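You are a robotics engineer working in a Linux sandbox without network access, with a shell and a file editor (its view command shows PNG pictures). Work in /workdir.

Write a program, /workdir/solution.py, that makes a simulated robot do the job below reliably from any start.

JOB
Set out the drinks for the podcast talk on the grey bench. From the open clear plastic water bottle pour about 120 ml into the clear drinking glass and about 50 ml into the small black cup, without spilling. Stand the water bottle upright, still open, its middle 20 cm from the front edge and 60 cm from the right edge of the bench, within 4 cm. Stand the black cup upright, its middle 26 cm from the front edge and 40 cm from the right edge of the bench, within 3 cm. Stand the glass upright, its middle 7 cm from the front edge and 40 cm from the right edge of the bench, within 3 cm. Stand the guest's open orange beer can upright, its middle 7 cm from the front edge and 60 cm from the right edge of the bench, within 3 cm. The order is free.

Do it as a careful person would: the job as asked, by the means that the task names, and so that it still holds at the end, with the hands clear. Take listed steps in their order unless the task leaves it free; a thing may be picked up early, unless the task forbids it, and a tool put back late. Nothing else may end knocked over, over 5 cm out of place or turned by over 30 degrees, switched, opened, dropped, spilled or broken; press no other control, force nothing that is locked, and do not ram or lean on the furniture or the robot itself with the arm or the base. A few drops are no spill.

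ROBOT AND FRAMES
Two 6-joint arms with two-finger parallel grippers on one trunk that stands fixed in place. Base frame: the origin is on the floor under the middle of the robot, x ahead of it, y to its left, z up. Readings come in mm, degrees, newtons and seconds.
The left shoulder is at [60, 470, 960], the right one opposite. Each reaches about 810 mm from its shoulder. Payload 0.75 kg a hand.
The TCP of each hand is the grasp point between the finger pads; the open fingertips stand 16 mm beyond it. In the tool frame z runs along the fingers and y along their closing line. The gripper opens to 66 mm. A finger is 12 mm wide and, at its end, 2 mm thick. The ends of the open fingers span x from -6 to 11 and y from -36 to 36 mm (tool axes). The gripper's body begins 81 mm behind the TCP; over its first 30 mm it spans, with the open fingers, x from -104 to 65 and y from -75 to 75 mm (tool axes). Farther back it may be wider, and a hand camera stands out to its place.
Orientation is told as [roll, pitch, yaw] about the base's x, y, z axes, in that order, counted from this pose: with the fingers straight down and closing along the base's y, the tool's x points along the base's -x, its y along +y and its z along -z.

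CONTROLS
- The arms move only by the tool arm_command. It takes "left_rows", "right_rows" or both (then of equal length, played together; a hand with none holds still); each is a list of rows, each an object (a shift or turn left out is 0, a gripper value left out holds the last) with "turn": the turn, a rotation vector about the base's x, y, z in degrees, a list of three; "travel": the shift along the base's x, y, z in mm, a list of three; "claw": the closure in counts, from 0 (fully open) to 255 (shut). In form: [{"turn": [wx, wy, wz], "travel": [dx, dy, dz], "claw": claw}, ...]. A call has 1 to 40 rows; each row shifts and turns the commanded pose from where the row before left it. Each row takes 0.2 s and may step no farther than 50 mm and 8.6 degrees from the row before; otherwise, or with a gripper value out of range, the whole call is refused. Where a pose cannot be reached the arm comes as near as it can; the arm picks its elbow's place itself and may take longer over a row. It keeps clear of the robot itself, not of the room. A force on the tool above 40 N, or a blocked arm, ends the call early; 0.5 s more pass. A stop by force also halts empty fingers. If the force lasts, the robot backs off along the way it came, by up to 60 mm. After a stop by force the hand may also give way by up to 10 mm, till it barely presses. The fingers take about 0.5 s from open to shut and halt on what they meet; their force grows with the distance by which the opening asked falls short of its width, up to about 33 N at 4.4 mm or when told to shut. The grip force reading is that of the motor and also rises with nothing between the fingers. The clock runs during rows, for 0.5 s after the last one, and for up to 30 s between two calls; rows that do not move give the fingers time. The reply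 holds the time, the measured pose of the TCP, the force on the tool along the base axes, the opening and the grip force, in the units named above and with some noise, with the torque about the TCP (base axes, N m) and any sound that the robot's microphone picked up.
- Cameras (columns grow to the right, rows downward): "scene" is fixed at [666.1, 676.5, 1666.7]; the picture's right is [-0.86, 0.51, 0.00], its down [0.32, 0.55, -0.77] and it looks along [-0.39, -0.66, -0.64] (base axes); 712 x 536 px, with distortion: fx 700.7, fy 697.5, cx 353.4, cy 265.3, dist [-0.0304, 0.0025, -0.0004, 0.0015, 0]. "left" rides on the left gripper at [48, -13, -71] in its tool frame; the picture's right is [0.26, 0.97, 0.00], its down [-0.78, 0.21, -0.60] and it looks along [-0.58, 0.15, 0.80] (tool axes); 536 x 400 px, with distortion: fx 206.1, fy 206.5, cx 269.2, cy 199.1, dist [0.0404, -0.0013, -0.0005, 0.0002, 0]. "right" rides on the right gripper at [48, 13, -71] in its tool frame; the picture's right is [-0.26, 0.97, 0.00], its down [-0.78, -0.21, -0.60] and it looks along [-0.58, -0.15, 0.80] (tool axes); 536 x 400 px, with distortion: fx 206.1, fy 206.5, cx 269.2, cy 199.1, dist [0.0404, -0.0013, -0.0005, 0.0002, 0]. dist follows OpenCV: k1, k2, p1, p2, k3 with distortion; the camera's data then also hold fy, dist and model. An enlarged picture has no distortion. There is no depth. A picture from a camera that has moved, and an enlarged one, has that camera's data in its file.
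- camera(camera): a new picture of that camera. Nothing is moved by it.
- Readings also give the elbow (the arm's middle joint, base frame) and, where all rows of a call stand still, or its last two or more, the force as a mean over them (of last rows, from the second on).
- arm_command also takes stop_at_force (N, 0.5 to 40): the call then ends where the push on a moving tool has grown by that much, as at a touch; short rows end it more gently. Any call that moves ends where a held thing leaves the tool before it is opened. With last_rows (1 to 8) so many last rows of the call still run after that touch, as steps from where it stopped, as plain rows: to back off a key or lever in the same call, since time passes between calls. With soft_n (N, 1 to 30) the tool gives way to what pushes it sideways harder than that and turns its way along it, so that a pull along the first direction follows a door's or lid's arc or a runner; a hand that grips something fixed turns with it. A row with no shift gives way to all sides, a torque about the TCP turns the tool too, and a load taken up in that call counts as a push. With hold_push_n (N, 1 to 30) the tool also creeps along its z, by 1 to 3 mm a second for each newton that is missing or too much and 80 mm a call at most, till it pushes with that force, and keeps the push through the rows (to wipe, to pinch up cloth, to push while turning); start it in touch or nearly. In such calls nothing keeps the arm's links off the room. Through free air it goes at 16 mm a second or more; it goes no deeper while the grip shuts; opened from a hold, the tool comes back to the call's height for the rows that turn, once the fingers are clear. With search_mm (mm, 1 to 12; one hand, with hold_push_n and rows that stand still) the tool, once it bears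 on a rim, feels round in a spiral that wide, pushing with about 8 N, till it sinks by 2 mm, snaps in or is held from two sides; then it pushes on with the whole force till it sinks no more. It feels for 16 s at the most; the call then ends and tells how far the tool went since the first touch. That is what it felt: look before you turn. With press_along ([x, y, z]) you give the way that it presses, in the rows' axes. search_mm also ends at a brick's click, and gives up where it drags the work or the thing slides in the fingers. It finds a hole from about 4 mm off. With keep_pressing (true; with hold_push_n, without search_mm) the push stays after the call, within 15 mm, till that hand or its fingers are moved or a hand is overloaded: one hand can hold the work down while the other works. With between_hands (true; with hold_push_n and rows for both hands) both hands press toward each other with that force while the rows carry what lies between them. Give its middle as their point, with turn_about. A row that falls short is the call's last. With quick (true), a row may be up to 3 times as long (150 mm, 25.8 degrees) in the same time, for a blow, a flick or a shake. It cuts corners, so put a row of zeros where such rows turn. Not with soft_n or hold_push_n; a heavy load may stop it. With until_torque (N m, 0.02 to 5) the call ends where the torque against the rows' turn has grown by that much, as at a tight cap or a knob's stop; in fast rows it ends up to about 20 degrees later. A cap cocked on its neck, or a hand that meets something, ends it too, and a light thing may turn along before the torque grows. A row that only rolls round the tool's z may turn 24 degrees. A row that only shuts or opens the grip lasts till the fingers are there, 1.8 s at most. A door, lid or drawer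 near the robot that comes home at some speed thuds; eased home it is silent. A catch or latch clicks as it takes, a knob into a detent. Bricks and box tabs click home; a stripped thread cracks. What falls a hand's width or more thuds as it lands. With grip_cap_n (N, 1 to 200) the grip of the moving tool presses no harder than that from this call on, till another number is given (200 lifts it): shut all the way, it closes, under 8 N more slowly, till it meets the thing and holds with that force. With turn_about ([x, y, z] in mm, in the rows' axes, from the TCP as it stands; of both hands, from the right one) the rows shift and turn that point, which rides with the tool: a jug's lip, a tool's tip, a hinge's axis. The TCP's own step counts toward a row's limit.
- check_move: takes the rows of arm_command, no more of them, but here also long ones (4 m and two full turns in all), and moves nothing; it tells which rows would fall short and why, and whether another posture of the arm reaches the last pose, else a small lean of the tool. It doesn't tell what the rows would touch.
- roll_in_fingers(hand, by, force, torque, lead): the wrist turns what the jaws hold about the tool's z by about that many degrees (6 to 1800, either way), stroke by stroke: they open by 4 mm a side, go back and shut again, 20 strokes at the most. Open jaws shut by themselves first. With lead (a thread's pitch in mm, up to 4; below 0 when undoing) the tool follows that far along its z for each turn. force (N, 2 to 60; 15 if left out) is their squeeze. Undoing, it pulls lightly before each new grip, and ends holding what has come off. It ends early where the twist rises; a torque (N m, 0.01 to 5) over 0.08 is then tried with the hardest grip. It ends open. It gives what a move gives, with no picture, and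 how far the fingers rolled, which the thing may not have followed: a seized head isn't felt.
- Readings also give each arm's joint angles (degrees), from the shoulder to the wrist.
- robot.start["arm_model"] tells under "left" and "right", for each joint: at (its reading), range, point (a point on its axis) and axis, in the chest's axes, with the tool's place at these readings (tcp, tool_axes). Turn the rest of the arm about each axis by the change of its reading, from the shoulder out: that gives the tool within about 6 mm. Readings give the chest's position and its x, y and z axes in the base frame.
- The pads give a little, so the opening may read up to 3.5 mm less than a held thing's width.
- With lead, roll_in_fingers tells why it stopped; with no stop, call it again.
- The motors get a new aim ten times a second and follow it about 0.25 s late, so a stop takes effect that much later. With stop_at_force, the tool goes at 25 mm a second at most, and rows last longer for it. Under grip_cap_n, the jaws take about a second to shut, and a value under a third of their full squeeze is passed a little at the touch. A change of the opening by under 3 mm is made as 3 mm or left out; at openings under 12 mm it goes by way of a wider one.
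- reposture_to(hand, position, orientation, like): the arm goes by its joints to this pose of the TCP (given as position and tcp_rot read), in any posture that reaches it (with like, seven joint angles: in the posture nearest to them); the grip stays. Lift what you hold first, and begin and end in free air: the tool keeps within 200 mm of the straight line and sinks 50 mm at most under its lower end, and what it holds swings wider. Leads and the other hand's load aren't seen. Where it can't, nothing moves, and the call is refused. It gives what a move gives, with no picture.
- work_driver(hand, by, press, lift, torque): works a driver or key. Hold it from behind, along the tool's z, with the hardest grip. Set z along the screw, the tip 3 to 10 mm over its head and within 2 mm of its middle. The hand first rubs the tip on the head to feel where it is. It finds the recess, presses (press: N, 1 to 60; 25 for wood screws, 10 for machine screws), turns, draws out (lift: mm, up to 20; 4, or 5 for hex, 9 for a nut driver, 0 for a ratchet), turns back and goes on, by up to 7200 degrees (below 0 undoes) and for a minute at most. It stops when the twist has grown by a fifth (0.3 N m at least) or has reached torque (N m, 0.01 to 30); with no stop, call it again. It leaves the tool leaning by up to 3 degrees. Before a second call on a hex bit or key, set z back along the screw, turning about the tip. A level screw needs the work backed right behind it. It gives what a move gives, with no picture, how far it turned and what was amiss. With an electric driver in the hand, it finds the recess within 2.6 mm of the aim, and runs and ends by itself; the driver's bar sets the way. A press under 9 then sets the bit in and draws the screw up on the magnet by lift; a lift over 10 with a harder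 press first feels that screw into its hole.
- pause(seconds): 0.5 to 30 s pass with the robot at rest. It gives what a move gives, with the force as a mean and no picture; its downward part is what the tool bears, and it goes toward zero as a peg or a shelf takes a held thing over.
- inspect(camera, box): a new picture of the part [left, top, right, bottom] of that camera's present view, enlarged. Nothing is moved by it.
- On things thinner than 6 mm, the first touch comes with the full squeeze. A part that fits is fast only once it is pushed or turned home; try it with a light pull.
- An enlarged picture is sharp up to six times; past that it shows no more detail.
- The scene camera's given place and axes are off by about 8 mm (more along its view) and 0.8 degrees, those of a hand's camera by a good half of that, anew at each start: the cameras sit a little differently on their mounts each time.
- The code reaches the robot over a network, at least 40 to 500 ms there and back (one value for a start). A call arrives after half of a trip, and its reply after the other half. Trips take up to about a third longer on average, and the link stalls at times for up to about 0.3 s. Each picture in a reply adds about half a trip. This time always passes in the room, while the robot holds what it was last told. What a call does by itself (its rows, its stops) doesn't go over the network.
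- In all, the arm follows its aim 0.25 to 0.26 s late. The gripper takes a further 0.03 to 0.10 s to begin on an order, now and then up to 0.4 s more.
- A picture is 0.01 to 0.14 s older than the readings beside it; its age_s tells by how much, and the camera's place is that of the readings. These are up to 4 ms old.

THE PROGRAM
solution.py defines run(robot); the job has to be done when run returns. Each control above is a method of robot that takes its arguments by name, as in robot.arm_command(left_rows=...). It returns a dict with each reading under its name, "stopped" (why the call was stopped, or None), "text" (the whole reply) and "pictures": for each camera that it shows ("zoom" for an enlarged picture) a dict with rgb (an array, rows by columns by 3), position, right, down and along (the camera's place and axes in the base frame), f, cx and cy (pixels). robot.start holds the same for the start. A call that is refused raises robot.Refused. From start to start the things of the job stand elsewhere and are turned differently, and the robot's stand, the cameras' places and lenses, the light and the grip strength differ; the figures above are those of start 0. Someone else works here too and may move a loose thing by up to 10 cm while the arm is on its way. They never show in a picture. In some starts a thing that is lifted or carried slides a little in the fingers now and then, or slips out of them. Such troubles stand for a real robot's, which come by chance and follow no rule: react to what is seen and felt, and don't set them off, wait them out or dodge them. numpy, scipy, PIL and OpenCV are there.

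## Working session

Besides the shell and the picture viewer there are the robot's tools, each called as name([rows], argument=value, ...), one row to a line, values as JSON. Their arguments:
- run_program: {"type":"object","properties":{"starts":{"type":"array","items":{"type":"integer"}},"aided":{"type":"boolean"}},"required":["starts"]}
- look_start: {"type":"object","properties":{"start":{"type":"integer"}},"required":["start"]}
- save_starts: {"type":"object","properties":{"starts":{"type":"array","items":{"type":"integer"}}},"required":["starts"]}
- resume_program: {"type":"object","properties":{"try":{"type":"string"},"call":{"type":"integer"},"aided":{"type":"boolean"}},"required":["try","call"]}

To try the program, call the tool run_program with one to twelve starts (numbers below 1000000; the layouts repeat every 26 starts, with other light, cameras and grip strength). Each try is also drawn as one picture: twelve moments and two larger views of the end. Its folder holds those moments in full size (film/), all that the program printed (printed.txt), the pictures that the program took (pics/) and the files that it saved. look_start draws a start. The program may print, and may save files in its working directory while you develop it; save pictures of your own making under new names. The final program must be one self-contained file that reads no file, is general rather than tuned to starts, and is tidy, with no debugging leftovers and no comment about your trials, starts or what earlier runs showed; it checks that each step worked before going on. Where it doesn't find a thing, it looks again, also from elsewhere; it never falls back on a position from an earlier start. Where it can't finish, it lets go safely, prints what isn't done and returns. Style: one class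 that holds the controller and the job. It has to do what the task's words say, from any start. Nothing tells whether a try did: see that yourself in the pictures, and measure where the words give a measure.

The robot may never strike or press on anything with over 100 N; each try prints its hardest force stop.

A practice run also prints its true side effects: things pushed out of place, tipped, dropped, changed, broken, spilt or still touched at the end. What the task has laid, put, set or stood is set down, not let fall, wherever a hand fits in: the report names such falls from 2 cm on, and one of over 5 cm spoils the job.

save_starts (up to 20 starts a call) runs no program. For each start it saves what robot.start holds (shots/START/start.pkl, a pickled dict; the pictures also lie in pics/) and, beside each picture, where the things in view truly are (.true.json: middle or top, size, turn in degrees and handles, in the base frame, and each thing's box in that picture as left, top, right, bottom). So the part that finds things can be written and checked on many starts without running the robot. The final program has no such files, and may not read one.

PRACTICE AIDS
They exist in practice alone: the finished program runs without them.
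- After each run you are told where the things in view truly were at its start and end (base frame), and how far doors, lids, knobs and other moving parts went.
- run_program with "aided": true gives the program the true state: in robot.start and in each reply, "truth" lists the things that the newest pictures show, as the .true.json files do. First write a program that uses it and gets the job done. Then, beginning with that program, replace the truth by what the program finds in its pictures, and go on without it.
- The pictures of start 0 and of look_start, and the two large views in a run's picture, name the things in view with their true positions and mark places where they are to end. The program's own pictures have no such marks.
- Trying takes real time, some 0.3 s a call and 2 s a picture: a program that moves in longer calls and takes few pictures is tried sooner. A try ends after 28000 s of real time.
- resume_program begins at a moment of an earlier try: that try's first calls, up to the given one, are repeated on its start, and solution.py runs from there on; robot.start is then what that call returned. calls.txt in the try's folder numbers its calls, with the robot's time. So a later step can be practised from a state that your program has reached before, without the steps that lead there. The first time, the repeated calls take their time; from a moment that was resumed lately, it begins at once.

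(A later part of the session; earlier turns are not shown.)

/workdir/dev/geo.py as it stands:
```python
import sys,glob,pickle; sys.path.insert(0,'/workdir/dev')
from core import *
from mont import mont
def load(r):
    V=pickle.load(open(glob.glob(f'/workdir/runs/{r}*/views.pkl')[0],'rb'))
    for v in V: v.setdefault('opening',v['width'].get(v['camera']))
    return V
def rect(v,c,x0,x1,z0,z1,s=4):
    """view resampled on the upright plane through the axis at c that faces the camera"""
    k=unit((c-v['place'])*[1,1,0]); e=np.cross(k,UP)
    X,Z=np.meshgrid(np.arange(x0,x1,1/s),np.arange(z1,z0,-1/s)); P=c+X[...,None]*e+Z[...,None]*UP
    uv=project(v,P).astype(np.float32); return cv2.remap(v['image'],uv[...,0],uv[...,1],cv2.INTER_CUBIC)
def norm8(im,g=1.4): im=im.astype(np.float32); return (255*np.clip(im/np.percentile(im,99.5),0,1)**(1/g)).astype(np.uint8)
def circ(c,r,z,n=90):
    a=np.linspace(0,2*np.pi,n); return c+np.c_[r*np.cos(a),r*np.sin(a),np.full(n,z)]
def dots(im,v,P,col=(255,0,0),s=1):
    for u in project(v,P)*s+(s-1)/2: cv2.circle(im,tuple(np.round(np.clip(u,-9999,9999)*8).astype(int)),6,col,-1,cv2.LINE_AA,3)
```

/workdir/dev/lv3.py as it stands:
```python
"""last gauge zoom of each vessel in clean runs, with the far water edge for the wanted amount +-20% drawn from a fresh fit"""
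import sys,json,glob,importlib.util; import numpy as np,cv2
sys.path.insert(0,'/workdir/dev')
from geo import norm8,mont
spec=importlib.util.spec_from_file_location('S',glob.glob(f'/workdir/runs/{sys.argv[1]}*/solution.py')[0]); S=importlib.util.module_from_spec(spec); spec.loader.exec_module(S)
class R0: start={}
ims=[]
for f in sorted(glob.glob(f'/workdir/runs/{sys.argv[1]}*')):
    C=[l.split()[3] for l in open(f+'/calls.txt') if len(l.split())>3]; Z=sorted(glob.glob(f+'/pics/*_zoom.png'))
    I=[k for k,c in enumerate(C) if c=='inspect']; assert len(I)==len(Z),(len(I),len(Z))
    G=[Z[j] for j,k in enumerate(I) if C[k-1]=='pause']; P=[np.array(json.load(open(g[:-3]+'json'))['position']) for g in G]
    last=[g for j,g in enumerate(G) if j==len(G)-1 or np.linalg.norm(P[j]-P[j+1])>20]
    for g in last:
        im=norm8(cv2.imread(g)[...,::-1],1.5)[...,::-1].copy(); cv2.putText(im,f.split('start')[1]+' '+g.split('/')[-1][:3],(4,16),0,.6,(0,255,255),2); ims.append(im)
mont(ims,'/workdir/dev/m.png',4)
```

```bash
cd /workdir && sed -n 420,860p solution.py
```

```text
        own = dict(view, axes=np.eye(3))
        points, descriptors = cv2.SIFT_create(900, contrastThreshold=0.018).detectAndCompute(grey, mask)
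        descriptors = np.sqrt(descriptors / descriptors.sum(1, keepdims=True))
        ends = cv2.createLineSegmentDetector(cv2.LSD_REFINE_STD, 0.8, 0.7, 1.5).detect(grey)[0]
        ends = ends.reshape(-1, 2, 2) + 0.125
        length = np.linalg.norm(ends[:, 0] - ends[:, 1], axis=1)
        inner = np.clip(ends[:, :1] + np.array([[0.15], [0.5], [0.85]]) * (ends[:, 1:] - ends[:, :1]),
                        0, np.array(grey.shape[::-1]) - 1).astype(int)
        ends = ends[(length > 22) & mask[inner[..., 1], inner[..., 0]].all(1)]
        return sight(own, [np.subtract(p.pt, 0.25) for p in points]), descriptors, sight(own, ends)

    @staticmethod
    def pair_up(views, marks, gate):
        """Keypoints that look alike in two views and whose rays meet within gate degrees."""
        pairs = []
        for i, j in itertools.combinations(range(len(views)), 2):
            base = views[j]["place"] - views[i]["place"]
            one, two = marks[i][0] @ views[i]["axes"].T, marks[j][0] @ views[j]["axes"].T
            off = np.cross(unit(base), one) @ two.T
            ahead = (one @ unit(base))[:, None] - two @ unit(base)
            parallax = one @ two.T
            slack = np.radians(gate)
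            possible = (np.abs(off) < slack) & (ahead > -slack) & (parallax > 0.35)
            likeness = np.where(possible, marks[i][1] @ marks[j][1].T, 0)
            second, first = np.sort(np.c_[likeness, np.zeros(len(one))], 1)[:, -2:].T
            best = likeness.argmax(1)
            sure = ((first > 0.88) & (1 - first < 0.6 * (1 - np.maximum(second, 0.8)))
                    & (likeness.argmax(0)[best] == np.arange(len(one))))
            pairs += [(i, j, *marks[i][0][k], *marks[j][0][best[k]]) for k in np.flatnonzero(sure)]
        pairs = np.array(pairs).reshape(-1, 8)
        return pairs[:, 0].astype(int), pairs[:, 1].astype(int), pairs[:, 2:5], pairs[:, 5:]

    @staticmethod
    def fingertips(hand, views):
        """Rays, in the camera's axes, to the corners of the two open fingertips."""
        views = [view for view in views if view["camera"] == hand]
        backlit = np.percentile([view["image"].mean(2) for view in views], 80, 0).astype(np.float32)
        in_tool = dict(views[0], place=CAMERA_PLACE[hand], axes=CAMERA_AXES[hand])
        across, along = np.meshgrid(*[np.arange(-18, 18, 0.125)] * 2)
        corners = []
        for tip in FINGERTIPS:
            ray = unit(tip - CAMERA_PLACE[hand])
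            sideways = unit(np.cross(ray, [1.0, 0, 0]))
            pixels = project(in_tool, tip + across[..., None] * sideways + along[..., None] * np.cross(sideways, ray))
            patch = cv2.remap(backlit, pixels.astype(np.float32), None, cv2.INTER_CUBIC)
            dark = (patch < np.percentile(patch, [4, 70]).mean()).astype(np.uint8)
            _, parts, sizes, _ = cv2.connectedComponentsWithStats(dark)
            jut = np.where(parts == 1 + sizes[1:, cv2.CC_STAT_AREA].argmax(), along - np.sign(tip[1]) * across, -np.inf)
            corners.append(pixels.reshape(-1, 2)[jut.argmax()])
        return sight(dict(in_tool, axes=np.eye(3)), corners)

    def calibrate(self, views):
        """Finds the joints' zero errors and the cameras' mount errors from a set of views.

        The rays to one spot have to meet, most straight edges of the room run along the base's
        axes, and the fingertips are where the hand has them. Returns how many keypoint pairs agree.
        """
        marks = [self.landmarks(view) for view in views]
        owner = np.concatenate([np.full(len(mark[2]), k) for k, mark in enumerate(marks)])
        ends = np.concatenate([mark[2] for mark in marks])
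        sheets, middles = np.cross(ends[:, 0], ends[:, 1]), unit(ends.sum(1))
        sharpness = np.array([view["focal"][0] for view in views]).clip(None, 400) / 206
        tips = {hand: self.fingertips(hand, views) for hand in SHOULDER}
        hand_spread = [0.8, 0.25, 0.35, 2.5, 2.5, 2.5, 4, 4, 4, 0.4, 0.4, 0.4]
        spread = np.array(hand_spread * 2 + [8, 8, 8, 0.8, 0.8, 0.8])

        def adopt(errors):
            for hand, part in (("left", errors[:12]), ("right", errors[12:24])):
                self.joint_error[hand], self.mount_error[hand] = part[:6], part[6:]
            self.mount_error["scene"] = errors[24:]
            for view in views:
                self.correct(view)
            return np.array([view["place"] for view in views]), np.array([view["axes"] for view in views])

        def misfit(errors, first, second, one, two):
            places, axes = adopt(errors)
            one, two = np.einsum("nij,nj->ni", axes[first], one), np.einsum("nij,nj->ni", axes[second], two)
            base = unit(places[second] - places[first])
            lever = np.hypot(np.linalg.norm(np.cross(base, one), axis=1) / sharpness[second],
                             np.linalg.norm(np.cross(base, two), axis=1) / sharpness[first])
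            apart = np.einsum("ni,ni->n", np.cross(base, one), two) / (lever + 0.05)
            across = np.sqrt(np.maximum(1 - np.einsum("nij,nj->ni", axes[owner], middles) ** 2, 0.02))
            skew = np.einsum("nij,nj->ni", axes[owner], sheets) / across * sharpness[owner, None] / 1.5
            astray = []
            for hand in SHOULDER:
                view = next(view for view in views if view["camera"] == hand)
                tcp, tool = forward(hand, view["joints"] + self.joint_error[hand])
                astray += [*(unit(tcp + FINGERTIPS @ tool.T - view["place"]) @ view["axes"] - tips[hand]).ravel()]
            return np.degrees(np.r_[apart, skew[np.arange(len(skew)), np.abs(skew).argmin(1)], astray])

        errors = np.zeros(len(spread))
        adopt(errors)
        for gate, scales in ((7.0, (3.0, 2.0, 1.2, 0.8, 0.5, 0.3)), (1.0, (0.3, 0.2, 0.15)), (0.5, (0.12,) * 4)):
            pairs = self.pair_up(views, marks, gate)
            for scale in scales:
                residual = misfit(errors, *pairs)
                slope = np.array([misfit(errors + step, *pairs) - residual for step in np.diag(spread / 1000)]).T * 1000
                scale = np.repeat([scale, min(scale, 0.07 + scale / 5), 0.06], [len(pairs[0]), len(owner), 12])
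                shift = np.zeros(len(spread))
                for _ in range(8):
                    weight = 1.5 / scale ** 2 / (1 + ((residual + slope @ shift) / scale) ** 2 / 2) ** 2
                    weight[-12:] = scale[-12:] ** -2
                    shift = -np.linalg.solve((slope.T * weight) @ slope + np.eye(len(spread)),
                                             (slope.T * weight) @ residual + errors / spread)
                errors = errors + shift * spread
            adopt(errors)
        return int((np.abs(misfit(errors, *pairs)[:len(pairs[0])]) < 0.2).sum())

    # ---------------------------------------------------------- finding things

    @staticmethod
    def colours(view):
        """Maps, from 0 to 1, of the colours by which the things are known."""
        if "colours" not in view:
            image = cv2.GaussianBlur(view["image"].astype(np.float32), (0, 0), 0.6)
            red, green, blue = np.log(image + 4).transpose(2, 0, 1)
            warm, cool = red - green, blue - green
            warm, cool = warm - np.median(warm), cool - np.median(cool)
            view["colours"] = {name: np.clip(share, 0, 1).astype(np.float32) for name, share in {
                "orange": np.minimum(warm - 0.25, -cool) * 4,
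                "yellow": np.minimum(-cool - 0.15, 0.55 - warm) * 3,
                "green": np.minimum(-warm - 0.08, -cool - 0.03) * 5,
                "dark": (np.percentile(green, 70) - green - 0.3) * 3 - np.abs(warm) * 3}.items()}
        return view["colours"]

    @staticmethod
    def edges(view, blur):
        """Edge strength and direction (as a doubled angle) per pixel, whatever the contrast."""
        if ("edges", blur) not in view:
            image = cv2.GaussianBlur(np.sqrt(view["image"].astype(np.float32) + 2), (0, 0), 0.5 + blur / 4)
            gx, gy = cv2.Scharr(image, -1, 1, 0), cv2.Scharr(image, -1, 0, 1)
            tensor = np.dstack([(gx * gx - gy * gy).sum(2), 2 * (gx * gy).sum(2), (gx * gx + gy * gy).sum(2)])
            tensor = cv2.GaussianBlur(tensor, (0, 0), blur)
            usual = cv2.GaussianBlur(tensor[..., 2], (0, 0), 2 * blur + 1) + 3 * np.median(tensor[..., 2])
            view["edges", blur] = tensor[..., :2] / np.sqrt(usual * (usual + tensor[..., 2]))[..., None]
        return view["edges", blur]

    @staticmethod
    def sample(layer, pixels):
        """Values of a picture layer at an array of rows of pixels; zero outside."""
        return np.concatenate([cv2.remap(layer, part.astype(np.float32), None, cv2.INTER_LINEAR)
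                               for part in np.array_split(pixels, len(pixels) // 30000 + 1)])

    def along_edges(self, view, points, tangents, blur):
        """How well the view's edges bear out a line at these points, and which points are in view."""
        pixels = project(view, points)
        way = project(view, points + tangents) - pixels
        doubled = np.stack([way[..., 1] ** 2 - way[..., 0] ** 2, -2 * way[..., 0] * way[..., 1]], -1)
        doubled /= np.linalg.norm(doubled, axis=-1, keepdims=True) + 1e-9
        seen = self.sample(self.unhidden(view), pixels)
        return (self.sample(self.edges(view, blur), pixels) * doubled).sum(-1) * seen, seen

    def likeness(self, view, name, places, slack, frames=np.eye(3)):
        """How much the view speaks for the thing at each place (turned by frames), and how much of it is in view."""
        thing, places, to_base = THINGS[name], places[:, None], np.swapaxes(frames, -1, -2)
        offset = (view["place"] - places) @ frames * [1, 1, 0]
        near, distance = unit(offset), np.linalg.norm(offset, axis=-1, keepdims=True)
        side = np.cross(UP, near)

        def surface(radius, height, angle):
            outward = near * np.cos(angle) + side * np.sin(angle)
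            return places + (outward * radius + UP * height) @ to_base, np.cross(UP, outward) @ to_base

        lines = [surface(radius, height, np.radians(np.linspace(-span, span, span // 12, endpoint=span < 170))[:, None])
                 for radius, height, span in thing["rims"]]
        radius, height = np.linspace(*thing["wall"], 6).T[..., None]
        for sign in (-1, 1):
            points = surface(radius, height, sign * np.arccos(np.minimum(radius / distance, 1)))[0]
            lines.append((points, unit(points[:, -1:] - points[:, :1]) + 0 * points))
        scale = view["focal"][0] / np.linalg.norm(view["place"] - lines[0][0].mean((0, 1)))
        blur = float(np.clip(round(slack * scale * 2) / 2, 1, 6))
        match, seen = self.along_edges(view, *(np.concatenate(part, 1) for part in zip(*lines)), blur)
        score, shown = match.mean(1), seen.mean(1)
        for colour, radius, lowest, highest, span in thing["paint"]:
            height = np.resize([lowest, highest, (lowest + highest) / 2], 9)[:, None]
            pixels = project(view, surface(radius, height, np.radians(np.linspace(-span, span, 9))[:, None])[0])
            paint = (self.sample(self.colours(view)[colour], pixels) - 0.4) * self.sample(self.unhidden(view), pixels)
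            score = score + 0.3 * paint.mean(1) / len(thing["paint"])
        return score, shown

    def search(self, views, name, middle, reach):
        """The likeliest free place of a thing within reach of middle, and its score per view that shows it."""
        def best(middle, reach, step, count):
            xs, ys = (np.arange(-half, half + 0.01, step) for half in np.broadcast_to(reach, 2))
            places = middle + np.stack(np.meshgrid(xs, ys, [0.0]), -1).reshape(-1, 3)
            score, shown = np.hstack([
                np.sum([self.likeness(view, name, part, max(step / 2, 1.5)) for view in views], 0)
                for part in np.array_split(places, len(places) // 2000 + 1)])
            grid = score - 0.5 * THINGS[name]["sure"] * shown
            for other, place in self.at.items():
                grid[(other != name) & (np.linalg.norm(places - place, axis=1) < 55)] = -9
            grid = grid.reshape(len(ys), len(xs)).astype(np.float32)
            peaks = np.flatnonzero(grid == cv2.dilate(grid, np.ones((7, 7))))
            return [(grid.flat[k], places[k], score[k] / max(shown[k], 0.6))
                    for k in peaks[np.argsort(-grid.flat[peaks])[:count]]]

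        found = max((best(peak[1], 5, 1.0, 1)[0] for peak in best(middle, reach, 4.0, 4)), key=lambda peak: peak[0])
        return best(found[1], 1.0, 0.2, 1)[0][1:]

    def find_bench(self, views):
        """The bench's front right corner, from the straight edges at the height of its top; None if unclear."""
        def support(xs, ys, way):
            points = np.stack(np.broadcast_arrays(xs, ys, BENCH), -1)
            return sum(self.along_edges(view, points, way, 1.0)[0].mean(1) for view in views)

        xs, ys = np.arange(150.0, 450.0), np.arange(-950.0, -450.0)
        front = support(xs[:, None], np.linspace(-500, 300, 80), [0, 1, 0])
        along = xs[front.argmax()] + np.r_[np.linspace(5, 70, 40), np.linspace(80, 400, 25)]
        right = support(along, ys[:, None], [1, 0, 0])
        if min(front.max(), right.max()) < 1.5:
            return None
        return np.array([xs[front.argmax()], ys[right.argmax()], BENCH])

    def align(self, view):
        """Shifts the scene camera, whose place the calibration fixes least, till it sees the things where they are."""
        found = {name: self.search([view], name, place, 24) for name, place in self.at.items()}
        shifts = [self.at[name] - place for name, (place, score) in found.items() if score > THINGS[name]["sure"]]
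        if shifts:
            self.mount_error["scene"][:3] += np.median(shifts, 0)

    def survey(self):
        """Looks the bench over, calibrates arms and cameras by those views, and finds the bench and the things."""
        views = []
        for shift in ([0] * 6, [6, 3, -3, 8, -6, -30], [-6, 3, -3, -8, 6, 30]):
            for hand, postures in SURVEY.items():
                for posture in postures:
                    self.reposture(hand, np.add(posture, shift, dtype=float))
                    views.append(self.photograph(hand))
                self.reposture(hand, REST)
            views.append(self.photograph("scene"))
            views = views[-27:]
            self.at = {}
            self.corner = self.find_bench(views) if self.calibrate(views) > 150 else None
            if self.corner is None:
                continue
            for name in ("can", "cup", "bottle", "glass"):
                place, score = self.search(views, name, self.corner + [210, 650, 0], (200, 400))
                if score > 0.6 * THINGS[name]["sure"]:
                    self.at[name] = place
            if len(self.at) == len(THINGS):
                self.align(views[-1])
                return
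        missing = ["bench"] if self.corner is None else [name for name in THINGS if name not in self.at]
        raise RuntimeError(f"the {' and the '.join(missing)} can't be found")

    def imprint(self, view, places, frames, slack):
        """What a view shows on the bottle's label, as a unit vector for each pose of the bottle."""
        red = np.log(view["image"][..., 0].astype(np.float32) + 8)
        detail = cv2.GaussianBlur(red, (0, 0), 2.5 * slack) - cv2.GaussianBlur(red, (0, 0), 7.5 * slack + 4)
        values = self.sample(np.tanh(6 * detail), project(view, places[:, None] + LABEL @ np.swapaxes(frames, 1, 2)))
        return unit(values - values.mean(1, keepdims=True))

    def fit(self, view, name, poses, spread, label=None):
        """Changes of about that spread with which poses(changes) matches a view best; None if nothing does.

        label, an earlier view of the bottle with its pose there, has the label's print matched as well.
        """
        chance, sure = np.random.default_rng(0), THINGS[name]["sure"]
        changes = chance.normal(size=(4000, len(spread)))
        for slack in (2.0, 1.2, 0.8, 0.5, 0.4, 0.4):
            places, frames = poses(changes * spread)
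            score, shown = self.likeness(view, name, places, slack, frames)
            if label:
                score += self.imprint(view, places, frames, slack) @ self.imprint(*label, slack)[0]
            ranks = np.argsort(0.01 * (changes ** 2).sum(1) + 0.5 * sure * shown - score)[:100]
            leaders = changes[ranks]
            first, second, third = leaders[chance.integers(100, size=(3, 2000))]
            changes = np.vstack([leaders, first + (second - third) * chance.uniform(0, 0.7, (2000, 1))])
        return leaders[0] * spread if score[ranks[0]] > 0.8 * sure * max(shown[ranks[0]], 0.6) else None

    def watch(self, hand, name, leeway):
        """A hand camera's close view of a thing, and where its foot is in that view; None if not within leeway."""
        height, expected = THINGS[name]["height"], self.at[name]
        view = self.enlarge(hand, expected + UP * 0.55 * height, 0.32 * height + 44)
        shift = self.fit(view, name, lambda shifts: (expected + shifts, np.eye(3)), [10, 10, 5])
        return view, expected + shift if shift is not None and np.hypot(*shift[:2]) < leeway else None

    def look_out(self, hand, aside=0.0):
        """Holds a hand high and drawn in, its camera towards the things."""
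        waist = bearing(self.corner + [170, 540, 0] - SHOULDER[hand]) + aside
        self.travel(hand, np.r_[waist, REST[1:]])

    def refresh(self):
        """Looks with all free cameras where the things stand now; returns the names of those that weren't seen."""
        views = [self.enlarge(camera, self.corner + [190, 580, 60], 330) for camera in ("left", "right", "scene")
                 if self.hold is None or self.hold["hand"] != camera]
        unseen = []
        for name, last in list(self.at.items()):
            place, score = self.search(views, name, last, 8)
            strayed = np.abs(place - last).max() > 11
            if strayed or score < 1.3 * THINGS[name]["sure"]:
                elsewhere, better = self.search(views, name, last, 130)
                if better > score + (0 if strayed else 0.1):
                    place, score = elsewhere, better
            if score > THINGS[name]["sure"]:
                self.at[name] = place
            else:
                unseen.append(name)
        return unseen

    def others_moved(self, name):
        """Whether a look past the busy hand shows any other thing well away from its known place."""
        known = dict(self.at)
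        self.refresh()
        seen, self.at = self.at, known
        return any(np.linalg.norm(seen[other] - known[other]) > 25 for other in known if other != name)

    def look_round(self):
        """Finds all things anew, from several sides if need be."""
        unseen = set(self.at)
        for aside in (0, -20, 20):
            for hand in SHOULDER:
                self.look_out(hand, aside)
            unseen &= set(self.refresh())
            if not unseen:
                return
        self.survey()

    # ---------------------------------------------------------------- planning

    @staticmethod
    def balls(hand, q, opening=66):
        """Balls that cover an arm's fingers, hand and forearm."""
        elbow, wrist, tcp, axes = links(hand, q)
        finger = FINGER_BALLS + [0, opening / 2, 0, 0]
        local = np.vstack([finger, finger * [1, -1, 1, 1], HAND_BALLS])
        return np.vstack([np.c_[tcp + local[:, :3] @ axes.T, local[:, 3]],
                          np.linspace(np.r_[wrist, 42], np.r_[elbow, 42], 6)[1:]])

    def clearance(self, balls, ignore=(), boxes=KEEP_OUT):
        """The smallest gap between the balls and the things, the bench and what stands behind."""
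        centres, radii = balls[:, :3] - self.corner, balls[:, 3]
        outside = np.maximum(boxes[:, :1] - centres, centres - boxes[:, 1:])
        gaps = [*(np.linalg.norm(np.maximum(outside, 0), axis=2) + np.minimum(outside.max(2), 0))]
        for name, place in self.at.items():
            if name not in ignore:
                aside = np.hypot(*(balls[:, :2] - place[:2]).T) - THINGS[name]["radius"]
                above = centres[:, 2] - THINGS[name]["height"]
                gaps.append(np.hypot(aside.clip(0), above.clip(0)) + np.minimum(np.maximum(aside, above), 0))
        return (np.array(gaps) - radii).min()

    @staticmethod
    def apart(balls, others):
        return (np.linalg.norm(balls[:, None, :3] - others[:, :3], axis=2) - balls[:, None, 3] - others[:, 3]).min()

    def travel(self, hand, q):
        """Takes an empty hand to a posture, by way of drawn-in ones where the direct way is tight."""
        start = self.joints(hand)
        other = "left" if hand == "right" else "right"
        others = self.balls(other, self.joints(other))
        leave, arrive = np.r_[start[0], REST[1:3], start[3:]], np.r_[q[0], REST[1:3], q[3:]]

        def room(way):
            swept = np.vstack([self.balls(hand, a + (b - a) * share) for a, b in zip([start] + way, way)
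                               for share in np.linspace(0.08, 1, 12)])
            return min(self.clearance(swept), self.apart(swept, others), 45) - 4 * len(way)

        for posture in max(([q], [leave, q], [arrive, q], [leave, arrive, q]), key=room):
            self.reposture(hand, posture)

    @staticmethod
    def holding(hold, foot, azimuth, tip=np.zeros(3)):
        """Tool pose for a held thing with its foot at a place, tipped by a rotation vector."""
        frame = turn(tip) @ turn([0, 0, azimuth])
        return foot + frame @ hold["offset"], frame @ hold["axes"]

    def room_for(self, name, foot, tip=np.zeros(3), ignore=()):
        """The clearance of a thing itself, with its foot at a place."""
        spine = np.linspace(16, THINGS[name]["height"] - 20, 7)[:, None] * turn(tip)[:, 2]
        return self.clearance(np.c_[foot + spine, np.full(7, THINGS[name]["radius"])], [name, *ignore], KEEP_OUT[1:])

    def carrying(self, hold, foot, azimuth, tip=np.zeros(3), ignore=()):
        """The posture for a held thing's pose, and the clearance of the arm and the thing there."""
        name, hand = hold["name"], hold["hand"]
        q = inverse(hand, *self.holding(hold, foot, azimuth, tip), hold["branch"])
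        if joint_room(q) < 4:
            return None, -np.inf
        arm = self.balls(hand, q, hold["widths"][1])
        return q, min(self.clearance(arm, [name]), self.room_for(name, foot, tip, ignore))

    def swung(self, hold, start, azimuth, foot):
        """The azimuth with which waist and wrist alone bring a thing from start to foot; None if too far."""
        shoulder = SHOULDER[hold["hand"]]
        place, axes = self.holding(hold, start, azimuth)
        wrist = place - axes[:, 2] * HAND
        arm, reach, after = (np.hypot(*side[:2]) for side in (wrist - shoulder, start - wrist, foot - shoulder))
        if abs(after - arm) > reach + 1:
            return None
        swing = np.degrees(np.arccos(np.clip((after ** 2 + reach ** 2 - arm ** 2) / (2 * after * reach), -1, 1)))
        return azimuth + bearing(foot - shoulder) + hold["far"] * swing - bearing(start - wrist)

    def stations(self, hold, foot, azimuth):
        """Tool places on the way in to a thing, the last one being the grasp, and the tool's axes."""
        place, axes = self.holding(hold, foot, azimuth)
        return [place - axes[:, 2] * back + UP * up for back, up in hold["stations"]] + [place], axes

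    def merit(self, hold, foot, azimuth):
        """The clearance of the open hand's way in to a thing, and its joints' room."""
        hand = hold["hand"]
        places, axes = self.stations(hold, foot, azimuth)
        way = [a + (b - a) * share for a, b in zip(places, places[1:]) for share in (0, 0.33, 0.67)] + places[-1:]
        postures = [inverse(hand, place, axes, hold["branch"]) for place in way]
        room = min(min(joint_room(q), np.inf if q is None else q[2] - 24) for q in postures)
        if room < 4 or np.abs(np.diff(postures, axis=0)).max() > 45:
            return -np.inf, room
        swept = np.vstack([self.balls(hand, q, hold["opening"]) for q in postures])
        return self.clearance(swept, [hold["name"]]), room

    def azimuths(self, hold, foot, least):
        """(score, azimuth) of the ways to stand the hand at a thing with at least that clearance, best first.

        A way that has been tried in vain at this place counts for less.
        """
        found = []
        for swing in range(-50, 51, 10):
            azimuth = bearing(foot - SHOULDER[hold["hand"]]) + hold["swing"] + swing
            clearance, room = self.merit(hold, foot, azimuth)
            if clearance >= least:
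                stretch = max(hold["bend"] - self.carrying(hold, foot, azimuth)[0][2], 0)
                tries = sum(np.linalg.norm(foot - place) < 15 and abs(azimuth - tried) < 12
                            for place, tried in self.vain_tries)
                score = min(clearance, 25) + 0.6 * min(room, 12) - 0.08 * abs(swing) - 0.5 * stretch - 4 * tries
                found.append((score, azimuth))
        return sorted(found, reverse=True)

    def route(self, hold, start, start_azimuth, end, end_azimuth, lift=LIFT, lean=0.0):
        """Postures that carry a thing low over the bench and round the others; None if there's no way.

        With lean, the thing is carried tipped away from the hand by that much.
        """
        shoulder, cell = SHOULDER[hold["hand"]], 16.0
        swings = start_azimuth - bearing(start - shoulder), end_azimuth - bearing(end - shoulder)

        def distances(foot):
            return np.linalg.norm([foot - start, foot - end], axis=1) + 1e-6

        def posture(foot):
            azimuth = (self.swung(hold, start, start_azimuth, foot) if hold["far"]
                       else bearing(foot - shoulder) + np.average(swings, weights=1 / distances(foot)))
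            if azimuth is None:
                return None, -np.inf
```

```bash
cd /workdir && sed -n 860,1330p solution.py
```

```text
                return None, -np.inf
            height = min(lift, LIFT + 2 * distances(foot).min())
            return self.carrying(hold, foot + UP * height, azimuth, heading(azimuth + 90) * lean)

        (first, first_room), (last, last_room) = posture(start), posture(end)
        if first_room < -15 or last_room < 5:
            return None
        ends, straightest = np.array([first_room, last_room]), min(first[2], last[2], hold["bend"]) - 10
        lowest = np.minimum(self.corner + [45, 60, 0], start)
        queue, seen = [(0.0, 0.0, [(0, 0)])], {(0, 0): 0.0}
        while queue:
            _, cost, path = heapq.heappop(queue)
            if np.linalg.norm(start[:2] + cell * np.array(path[-1]) - end[:2]) < 1.5 * cell:
                feet = np.vstack([start + cell * np.c_[path, np.zeros(len(path))], end])
                feet[1:-1] = (feet[:-2] + 2 * feet[1:-1] + feet[2:]) / 4
                postures = [posture(foot)[0] for foot in feet]
                sound = all(q is not None for q in postures) and np.abs(np.diff(postures, axis=0)).max() < 35
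                return postures if sound else None
            for step in itertools.product((-1, 0, 1), repeat=2):
                near = (path[-1][0] + step[0], path[-1][1] + step[1])
                foot = start + cell * np.array([*near, 0])
                if near in seen or (foot < lowest).any():
                    continue
                q, seen[near] = posture(foot)
                if seen[near] >= min(10, *(ends - 2 + distances(foot) / 5)) and q[2] > straightest:
                    tightness = max(40 - seen[near], 0) / 8 + max(14 - joint_room(q), 0) / 3
                    price = cost + cell * np.hypot(*step) * (1 + tightness)
                    heapq.heappush(queue, (price + np.linalg.norm(foot - end), price, path + [near]))
        return None

    def options(self, hold, goal):
        """(score, hold, azimuth at the start, azimuth at the goal) of the ways to take a thing to goal.

        A thing that is too far out for the shoulder to draw it in is swung in by the wrist
        instead; the hold's far then is the side to which the hand swings.
        """
        start, shoulder = self.at[hold["name"]], SHOULDER[hold["hand"]]
        inward = np.linalg.norm(goal - shoulder) < np.linalg.norm(start - shoulder)
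        starts = self.azimuths(hold, start, 4)[:3]
        ends = self.azimuths(hold, goal, 12)[:2] if starts else []
        for score, first in starts:
            q = self.carrying(hold, start + UP * LIFT, first)[0]
            if inward and q is not None and q[2] < hold["bend"]:
                far = {**hold, "far": 1 if bearing(start - shoulder) > q[0] else -1}
                last = self.swung(far, start, first, goal)
                if last is not None and self.merit(far, goal, last)[0] >= 12:
                    yield score - 30, far, first, last
            else:
                yield from ((score + end_score, hold, first, last) for end_score, last in ends)

    def plan(self, name, goal, **limits):
        """A hold, and azimuths at both ends, with which a thing can be taken to goal; None if none."""
        grip = {**GRIPS[name], **limits}
        if self.room_for(name, goal) < 12:
            return None
        for hand in grip["hands"]:
            options = []
            for (rank, dip), offset in itertools.product(enumerate(grip["dips"]), grip["offsets"]):
                hold = {**grip, "name": name, "hand": hand, "offset": np.array(offset, float),
                        "axes": pointing(0, dip), "sway": 0.0, "far": 0}
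                options += [(score - 3 * rank, *way) for score, *way in self.options(hold, goal)]
            for _, hold, first, last in sorted(options, key=lambda option: -option[0])[:6]:
                if self.route(hold, self.at[name], first, goal, last) is not None:
                    return hold, first, last
        return None

    def pouring_plan(self, name, goal):
        """Like plan, but with a hold that is good for pouring, and an elbow free to draw the thing in."""
        plan = self.plan(name, goal, hands=["right"], dips=GRIPS[name]["dips"][:1])
        return plan if plan and not plan[0]["far"] else None

    def goal(self, name):
        return self.corner + [*GOALS[name][:2], 0]

    def would_plan(self, planner, name, other, spot):
        """Whether a planner would get a thing to its goal with the other on a spot, or gone if that is None."""
        actual = self.at
        self.at = {key: place for key, place in {**actual, other: spot}.items() if place is not None}
        plan = planner(name, self.goal(name))
        self.at = actual
        return plan is not None

    def next_move(self, names, planner):
        """The thing to move next, and where to, so that a planner gets one of names to its goal; None if none."""
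        for name in names:
            if planner(name, self.goal(name)):
                return name, self.goal(name)
        pairs = sorted(itertools.product(THINGS, names),
                       key=lambda pair: (pair[0] not in names, pair[0] == pair[1], GRIPS[pair[0]]["load"]))
        for other, name in pairs:
            if other != name and not self.would_plan(planner, name, other, None):
                continue
            taken = [place for key, place in self.at.items() if key != other] + [self.goal(name)] * (other != name)
            nearest = sorted(self.corner + SPARE_SPOTS, key=lambda spot: np.linalg.norm(spot - self.at[other]))
            free = [spot for spot in [self.goal(other)] + nearest if np.linalg.norm(spot - taken, axis=1).min() > 105]
            for spot in free[:25]:
                if self.plan(other, spot) and self.would_plan(planner, name, other, spot):
                    return other, spot
        return None

    # ---------------------------------------------------------------- carrying

    def holds(self):
        """Whether the jaws still stand as they do on the held thing."""
        narrowest, widest = self.hold["widths"]
        return narrowest < self.opening(self.hold["hand"]) < widest

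    def foot(self):
        """Where the held thing's foot is over the bench, and the hand's azimuth."""
        place, axes = self.pose(self.hold["hand"])
        frame = axes @ self.hold["axes"].T
        return np.r_[(place - frame @ self.hold["offset"])[:2], BENCH], bearing(frame[:, 0])

    def note_label(self, hand, azimuth):
        """A view of the standing bottle between the open jaws, and the bottle's pose in it."""
        view, place, frames = self.photograph(hand), self.at["bottle"], turn([0, 0, azimuth])[None]
        shift = self.fit(view, "bottle", lambda shifts: (place + shifts, frames), [3, 2, 2.5])
        return view, np.array([place if shift is None else place + shift]), frames

    def fit_hold(self):
        """Sees by its label how a held bottle has slid, swayed and spun in the jaws, and corrects the hold."""
        hold = self.hold
        if "label" not in hold:
            return
        tcp, tool = self.pose(hold["hand"])

        def poses(changes):
            sway, spin = (Rotation.from_euler(axis, changes[:, [k]], degrees=True).as_matrix()
                          for axis, k in (("y", 3), ("z", 4)))
            frames = tool @ hold["axes"].T @ sway
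            return tcp - np.einsum("nij,nj->ni", frames, hold["offset"] + changes[:, :3]), frames @ spin

        change = self.fit(self.photograph(hold["hand"]), "bottle", poses, [6, 0.8, 18, 4, 6], hold["label"])
        # Its weight draws a bottle down through the jaws, so a fit that has it higher is a false one.
        if change is not None and hold["offset"][2] + change[2] > hold["offsets"][0][2] - 15:
            self.hold = {**hold, "offset": hold["offset"] + change[:3], "sway": hold["sway"] + change[3],
                         "axes": turn([0, -change[3], 0]) @ hold["axes"]}

    def sits_well(self):
        """Whether the bottle still sits in the jaws near enough as it was taken to pour with it."""
        return np.abs(self.hold["offset"] - self.hold["offsets"][0]).max() < 24 and abs(self.hold["sway"]) < 14

    def pick(self, hold, azimuth):
        """Looks, grips a thing and lifts it a little. False, with the hand clear again, if that failed."""
        name, hand, expected = hold["name"], hold["hand"], dict(self.at)
        places, axes = self.stations(hold, self.at[name], azimuth)
        self.vain_tries.append((self.at[name], azimuth))
        self.look_out("left" if hand == "right" else "right")
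        self.travel(hand, inverse(hand, places[0], axes, hold["branch"]))
        self.refresh()
        if any(np.linalg.norm(self.at[key] - expected[key]) > 15 for key in expected):
            return False

        place = self.watch(hand, name, 20)[1] if self.move(hand, places[1], axes, step=25, within=4) else None
        if place is None:
            self.move(hand, places[0], axes)
            return False

        self.at[name] = place = np.r_[place[:2], BENCH]
        places, axes = self.stations(hold, place, azimuth)
        arrived = (self.move(hand, places[2], axes, step=15, within=1.0, width=hold["opening"])
                   and self.watch(hand, name, 11)[1] is not None and self.move(hand, places[3], axes, step=5))
        if not arrived or self.others_moved(name):
            self.withdraw(hold, places[3])
            return False

        self.hold = {**hold, "offset": np.r_[hold["offset"][:2], self.pose(hand)[0][2] - BENCH]}
        if name == "bottle":
            self.hold["label"] = self.note_label(hand, azimuth)
        del self.at[name]
        self.grip(hand, 0)
        if self.holds():
            self.load[hand] = hold["load"]
            if self.move(hand, *self.holding(self.hold, place + UP * LIFT, azimuth), step=5, within=4) and self.holds():
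                self.vain_tries.pop()
                return True
        self.put_down()
        return False

    def transport(self, end, azimuth):
        """Carries the held thing low to over a place. False if there's no way or it didn't get there."""
        self.fit_hold()
        hold, hand = self.hold, self.hold["hand"]
        ends = *self.foot(), end, azimuth
        postures = (self.route(hold, *ends) or self.route(hold, *ends, lift=3 * LIFT)
                    or self.route(hold, *ends, lean=hold["sway"]))
        if postures is None or not self.follow(hand, postures) or not self.holds():
            return False
        self.fit_hold()
        return self.move(hand, *self.holding(self.hold, end + UP * LIFT, azimuth), step=8, within=3) and self.holds()

    def put_down(self):
        """Lowers what is held until the bench bears it, opens, and draws the hand back."""
        hold, hand = self.hold, self.hold["hand"]
        foot, azimuth = self.foot()
        for height in (12, 4, -3) if self.holds() else ():
            self.touching = height < 12
            moved = self.move(hand, *self.holding(hold, foot + UP * height, azimuth), step=4 if height > 4 else 3)
            if not moved or self.state[hand + "_wrist_force"][2] > 13:
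                break
        self.touching = False
        self.load[hand] = 0.0
        self.grip(hand, hold["opening"])
        self.hold, self.at[hold["name"]] = None, foot
        self.withdraw(hold, self.pose(hand)[0])

    def withdraw(self, hold, grasp):
        """Draws the open hand back from where it grasped, the way it came in."""
        hand, axes = hold["hand"], self.pose(hold["hand"])[1]
        far, near, over = (grasp - axes[:, 2] * back + UP * up for back, up in hold["stations"])
        self.move(hand, over, axes, step=6)
        self.move(hand, near, axes, step=15)
        self.move(hand, far, axes, step=25, width=66)

    def carry(self, name, goal):
        """One attempt at taking a thing to a place; the things are looked for afterwards."""
        hold, first, last = self.plan(name, goal)
        if self.pick(hold, first):
            self.transport(goal, last)
            self.put_down()
        self.look_round()

    def misplaced(self, names):
        """Those that stand too far from their goals. A filled vessel is left alone for as long as it may be."""
        return [name for name in names if np.linalg.norm(self.at[name] - self.goal(name))
                > (0.75 if self.poured.get(name) else 0.55) * GOALS[name][2]]

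    def arrange(self, names):
        """Stands things on their goals, moving aside what is in the way."""
        for _ in range(10):
            move = self.next_move(self.misplaced(names), self.plan) if self.misplaced(names) else None
            if move is None:
                break
            self.carry(*move)
        if self.misplaced(names):
            raise RuntimeError(f"the {' and the '.join(self.misplaced(names))} can't be placed")

    # ----------------------------------------------------------------- pouring

    def tipped(self, name, stance, tilt):
        """The bottle's foot, azimuth and tip for a tilt on the way from beside a vessel to over it."""
        azimuth, toward = stance[0], heading(sum(stance))
        tip = np.cross(UP, toward) * tilt
        cosine, sine = max(np.cos(np.radians(tilt)), 0), np.sin(np.radians(tilt))
        height = max(74, THINGS[name]["height"] + 16 + 45 * cosine, LIFT + 212.5 * cosine + 16 * sine)
        lip = self.at[name] + UP * height - toward * np.interp(tilt, [0, 40], [114, -2])
        return lip - turn(tip) @ (UP * 212.5 + toward * 10.8), azimuth, tip

    def stances(self, hold, name):
        """The (azimuth, turn from it to the vessel) from which the bottle can pour into a vessel, best first."""
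        found = []
        for swing, side in itertools.product(range(-30, 36, 5), (80, 75, 70, 65, 85)):
            stance = bearing(self.at[name] - SHOULDER["right"]) + swing, side
            postures, clearances = zip(*(self.carrying(hold, *self.tipped(name, stance, tilt), ignore=[name])
                                         for tilt in range(0, 99, 7)))
            if min(clearances) >= 8 and np.abs(np.diff(postures, axis=0)).max() < 25:
                room = min(*clearances, 20) + 0.5 * min(*map(joint_room, postures), 20)
                found.append((room - 0.1 * abs(swing) - 0.02 * (side - 75) ** 2, stance))
        return [stance for _, stance in sorted(found, reverse=True)]

    def vantage(self, name, stance):
        """A posture from which the left camera sees the water in a vessel, clear of the pouring arm."""
        pouring = [self.carrying(self.hold, *self.tipped(name, stance, tilt))[0] for tilt in range(0, 99, 14)]
        busy = np.vstack([self.balls("right", q) for q in [self.joints("right"), *pouring] if q is not None])
        target, options = self.at[name] + UP * 0.8 * THINGS[name]["height"], []
        for (rank, elevation), distance, aside, roll, branch in itertools.product(
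                enumerate(WATER[name]["elevations"]), range(260, 521, 40),
                (0, -15, 15), (0, -60, 60, -120, 120), (1, -1)):
            ray = heading(bearing(SHOULDER["left"] - target) + aside) + UP * np.tan(np.radians(elevation))
            eye = target + unit(ray) * distance
            q = inverse("left", *self.looking("left", eye, target, roll, 27), branch)
            if joint_room(q) > 10 and q[2] > 35:
                balls, sightline = self.balls("left", q), np.linspace(np.r_[target, 40], np.r_[eye, 10], 12)
                room = min(self.clearance(balls), self.apart(balls, busy) - 30)
                if room > 25 and self.clearance(sightline, [name], KEEP_OUT[1:]) > 0:
                    strain = np.abs(q[3:] - REST[3:]).sum()
                    options.append((min(room, 50) - 10 * rank - distance / 10 - strain / 20, q))
        if not options:
            raise RuntimeError(f"there is no place from which to watch the {name}")
        return max(options, key=lambda option: option[0])[1]

    def water_edge(self, view, name, place):
        """Heights in a vessel, and how strongly the far edge of a water surface shows at each."""
        bore = BORES[name]
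        heights = np.arange(bore[0][0], bore[0][1], 0.25)
        outward = np.array([heading(bearing(place - view["place"]) + angle) for angle in range(-50, 51)])
        wall = place + np.interp(heights, *bore)[:, None, None] * outward + heights[:, None, None] * UP
        tint = np.log(view["image"].astype(np.float32) + 4) @ np.float32(WATER[name]["tint"])
        unrolled = cv2.blur(self.sample(tint, project(view, wall)), (9, 1))
        kernel = np.r_[np.ones(6), 0, -np.ones(6)][:, None] / 6
        steps = cv2.filter2D(unrolled, -1, kernel, borderType=cv2.BORDER_REPLICATE)
        if name == "cup":
            at_rim = wall - place + (view["place"] - wall) * (
                (place[2] + bore[0][1] - wall[..., 2:]) / (view["place"][2] - wall[..., 2:]))
            steps[(np.hypot(at_rim[..., 0], at_rim[..., 1]) > bore[1][1] - 3.5) & (at_rim @ outward[50] < 0)] = np.nan
        steps[(np.isfinite(steps).sum(1) < 30) | (heights > bore[0][1] - 3)] = 0
        return heights, np.nanpercentile(steps, 35, axis=1)

    def tilt(self, stance):
        """How far the held bottle is tipped towards the vessel."""
        axis = self.pose("right")[1] @ self.hold["axes"][2]
        return np.degrees(np.arctan2(axis @ heading(sum(stance)), axis[2]))

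    def tip_to(self, name, stance, tilt):
        """Tips the bottle, easing off towards the end. False if that can't be done, or it was stopped or lost."""
        way = tilt - self.tilt(stance)
        short = np.r_[0, np.cumsum(np.minimum(0.3 + 0.12 * np.arange(60), 3))]
        tilts = tilt - np.sign(way) * short[short <= abs(way)][::-1]
        postures = [self.carrying(self.hold, *self.tipped(name, stance, angle))[0] for angle in tilts]
        return all(q is not None for q in postures) and self.follow("right", postures) and self.holds()

    def gauge(self, name, background, sip):
        """What a vessel holds after a sip, read once its water has come to rest; None if the vessel is gone."""
        had, readings = self.poured[name], []
        for _ in range(5):
            self.state = self.robot.pause(seconds=1.5)
            view, place = self.watch("left", name, 25)
            if place is None:
                return None
            heights, steps = self.water_edge(view, name, place)
            contents = np.array([content(name, height) for height in heights])
            steps = (steps - background) * (contents > had - 15) * (contents < had + 90)
            if steps.max() > WATER[name]["step"]:
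                readings.append(contents[steps.argmax()])
            elif had < 10 and not readings:
                return had
            if len(readings) > 1 and abs(readings[-1] - readings[-2]) < 3:
                return np.mean(readings[-2:])
        return np.median(readings) if readings else had + sip

    def dose(self, name, stance):
        """Pours sip by sip, tipping the bottle back after each, until a vessel has its drink.

        brink is what the bottle retains at the tilt where it begins to drip. Since the water
        is slow to run out, a sip needs more tilt than its volume alone would ask for.
        """
        tilts = np.arange(55.0, 103.0)
        retention = np.array([retained(tilt) for tilt in tilts])
        for tilt in (0, np.interp(-90 - self.brink, -retention, tilts)):
            if not self.tip_to(name, stance, tilt):
                return
            view, place = self.watch("left", name, 25)
            if place is None:
                return
            across = unit(np.cross(UP, place - view["place"]))
            self.at[name] = self.at[name] + across * (across @ (place - self.at[name]))
        background = self.water_edge(view, name, place)[1].clip(0, None) * (self.poured[name] == 0)
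        self.brink += 30
        while name in self.unserved():
            self.fit_hold()
            if not self.sits_well():
                return
            if self.brink < retention[-1] + 5:
                raise RuntimeError("the bottle is empty")
            sip = np.clip(0.6 * (DRINKS[name] - self.poured[name]), 4, WATER[name]["sip"])
            if not self.tip_to(name, stance, np.interp(1.7 * sip - self.brink, -retention, tilts)):
                return
            self.state = self.robot.pause(seconds=1.5)
            tilt = self.tilt(stance)
            if not self.tip_to(name, stance, tilt - 3.5):
                return
            poured = self.gauge(name, background, sip)
            if poured is None:
                return
            self.brink = retained(tilt) + 0.7 * max(poured - self.poured[name], 0)
            self.poured[name] = poured

    def pour(self, name):
        """Takes the held bottle to a vessel, pours, and rights it again. False if that was cut short."""
        hold = self.hold
        ways = [(self.tipped(name, stance, 0)[0] - UP * LIFT, stance) for stance in self.stances(hold, name)[:8]]
        if not ways:
            return False
        beside, stance = next((way for way in ways if self.route(hold, *self.foot(), way[0], way[1][0])), ways[0])
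        if not self.transport(beside, stance[0]) or not self.sits_well():
            return False
        self.travel("left", self.vantage(name, stance))
        try:
            self.dose(name, stance)
        finally:
            if self.holds() and not self.tip_to(name, stance, 0):
                swayed, self.hold = self.hold, hold
                self.tip_to(name, stance, 0)
                self.hold = swayed
        self.look_out("left")
        if name in self.unserved():
            self.refresh()
        return name not in self.unserved() and self.holds()

    def unserved(self):
        return [name for name in DRINKS if self.poured[name] < DRINKS[name] - WATER[name]["short"]]

    def serve(self):
        """One attempt at fetching the bottle, pouring what is still wanted and standing it on its place."""
        goal = self.goal("bottle")
        for _ in range(5):
            plan = self.pouring_plan("bottle", goal)
            if plan:
                break
            move = self.next_move(["bottle"], self.pouring_plan) or self.next_move(["bottle"], self.plan)
            if move is None:
                break
            self.carry(*move)
        if plan is None:
            raise RuntimeError("there is no clear way to fetch the bottle")
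        hold, first, last = plan
        if self.pick(hold, first):
            for name in self.unserved():
                if not self.pour(name):
                    break
            if self.holds():
                self.transport(goal, last)
            self.put_down()
        self.look_round()

    # ----------------------------------------------------------------- the job

    def work(self):
        """Places the empty vessels, pours into them where they stand, and then places bottle and can."""
        self.survey()
        self.look_round()
        for _ in range(5):
            if self.unserved():
                self.arrange(["cup", "glass"])
                self.serve()
        self.arrange(["bottle"])
        self.arrange(list(THINGS))

    def let_go(self):
        """Sets down whatever is held, and lifts both hands clear and open."""
        try:
            if self.hold is not None:
                self.put_down()
            for hand in SHOULDER if self.corner is not None else ():
                self.look_out(hand)
                self.grip(hand, 66)
        except (RuntimeError, self.robot.Refused) as trouble:
            print(f"While letting go: {trouble}.")

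    def undone(self):
        """What is still to do, in words."""
        astray = [name for name in THINGS if name not in self.at or self.misplaced([name])]
        return ([f"the {name} has {self.poured[name]:.0f} of its {DRINKS[name]:.0f} ml" for name in self.unserved()]
                + [f"the {name} isn't on its place" for name in astray])

    def run(self):
        """Does the job. Whatever interrupts it, the hands are freed and it is taken up again from a new survey."""
        for _ in range(4):
            try:
                self.work()
                break
            except Exception as trouble:
                print(f"Interrupted: {trouble}.")
                self.let_go()
            if self.hold is not None:
                break
        if self.undone():
            print(f"Not done: {'; '.join(self.undone())}.")
        else:
            print(f"Done: {self.poured['glass']:.0f} ml in the glass, {self.poured['cup']:.0f} ml in the cup.")


def run(robot):
    DrinksJob(robot).run()
```

```bash
cd /workdir && python3 dev/lv3.py 060; cat runs/060_start6126/printed.txt; grep -n -c . runs/060_start6126/calls.txt; tail -90 runs/060_start6126/calls.txt | cut -c1-110
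```

```text
Done: 117 ml in the glass, 61 ml in the cup.
298
209 320.7 s inspect
210 329.8 s arm_command
211 329.9 s inspect
212 330.3 s camera
213 333.2 s arm_command
214 335.3 s pause
215 337.1 s arm_command
216 339.2 s pause
217 339.3 s inspect
218 339.8 s camera
219 343.0 s arm_command
220 345.1 s pause
221 346.9 s arm_command
222 349.0 s pause
223 349.1 s inspect
224 351.7 s pause
225 351.8 s inspect
226 352.3 s camera
227 355.4 s arm_command
228 357.5 s pause
229 359.3 s arm_command
230 361.4 s pause
231 361.5 s inspect
232 364.1 s pause
233 364.2 s inspect
234 364.6 s camera
235 367.3 s arm_command
236 369.4 s pause
237 371.2 s arm_command
238 373.3 s pause
239 373.4 s inspect
240 376.0 s pause
241 376.1 s inspect
242 376.7 s camera
243 379.7 s arm_command
244 381.8 s pause
245 383.6 s arm_command
246 385.7 s pause
247 385.8 s inspect
248 388.3 s pause
249 388.4 s inspect
250 397.5 s arm_command
251 398.4 s arm_command
252 400.6 s reposture_to
253 400.7 s camera
254 408.5 s arm_command
255 408.6 s camera
256 410.4 s arm_command
257 412.2 s arm_command
258 413.4 s arm_command
259 414.6 s arm_command
260 417.1 s arm_command
261 420.3 s arm_command
262 422.3 s arm_command
263 423.9 s arm_command
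264 424.8 s reposture_to
265 428.0 s reposture_to
266 428.1 s inspect
267 428.3 s inspect
268 428.4 s inspect
269 430.4 s reposture_to
270 431.9 s reposture_to
271 432.0 s inspect
272 432.1 s inspect
273 432.3 s inspect
274 434.2 s arm_command
275 434.3 s inspect
276 436.5 s arm_command
277 436.6 s inspect
278 439.8 s arm_command
279 439.9 s inspect
280 440.1 s inspect
281 440.2 s inspect
282 442.6 s arm_command
283 444.6 s arm_command
284 448.3 s arm_command
285 449.1 s arm_command
286 449.9 s arm_command
287 451.8 s arm_command
288 453.0 s arm_command
289 454.2 s arm_command
290 455.4 s arm_command
291 457.9 s arm_command
292 459.7 s arm_command
293 461.1 s arm_command
294 462.6 s reposture_to
295 463.4 s reposture_to
296 463.5 s inspect
297 463.7 s inspect
298 463.8 s inspect
```

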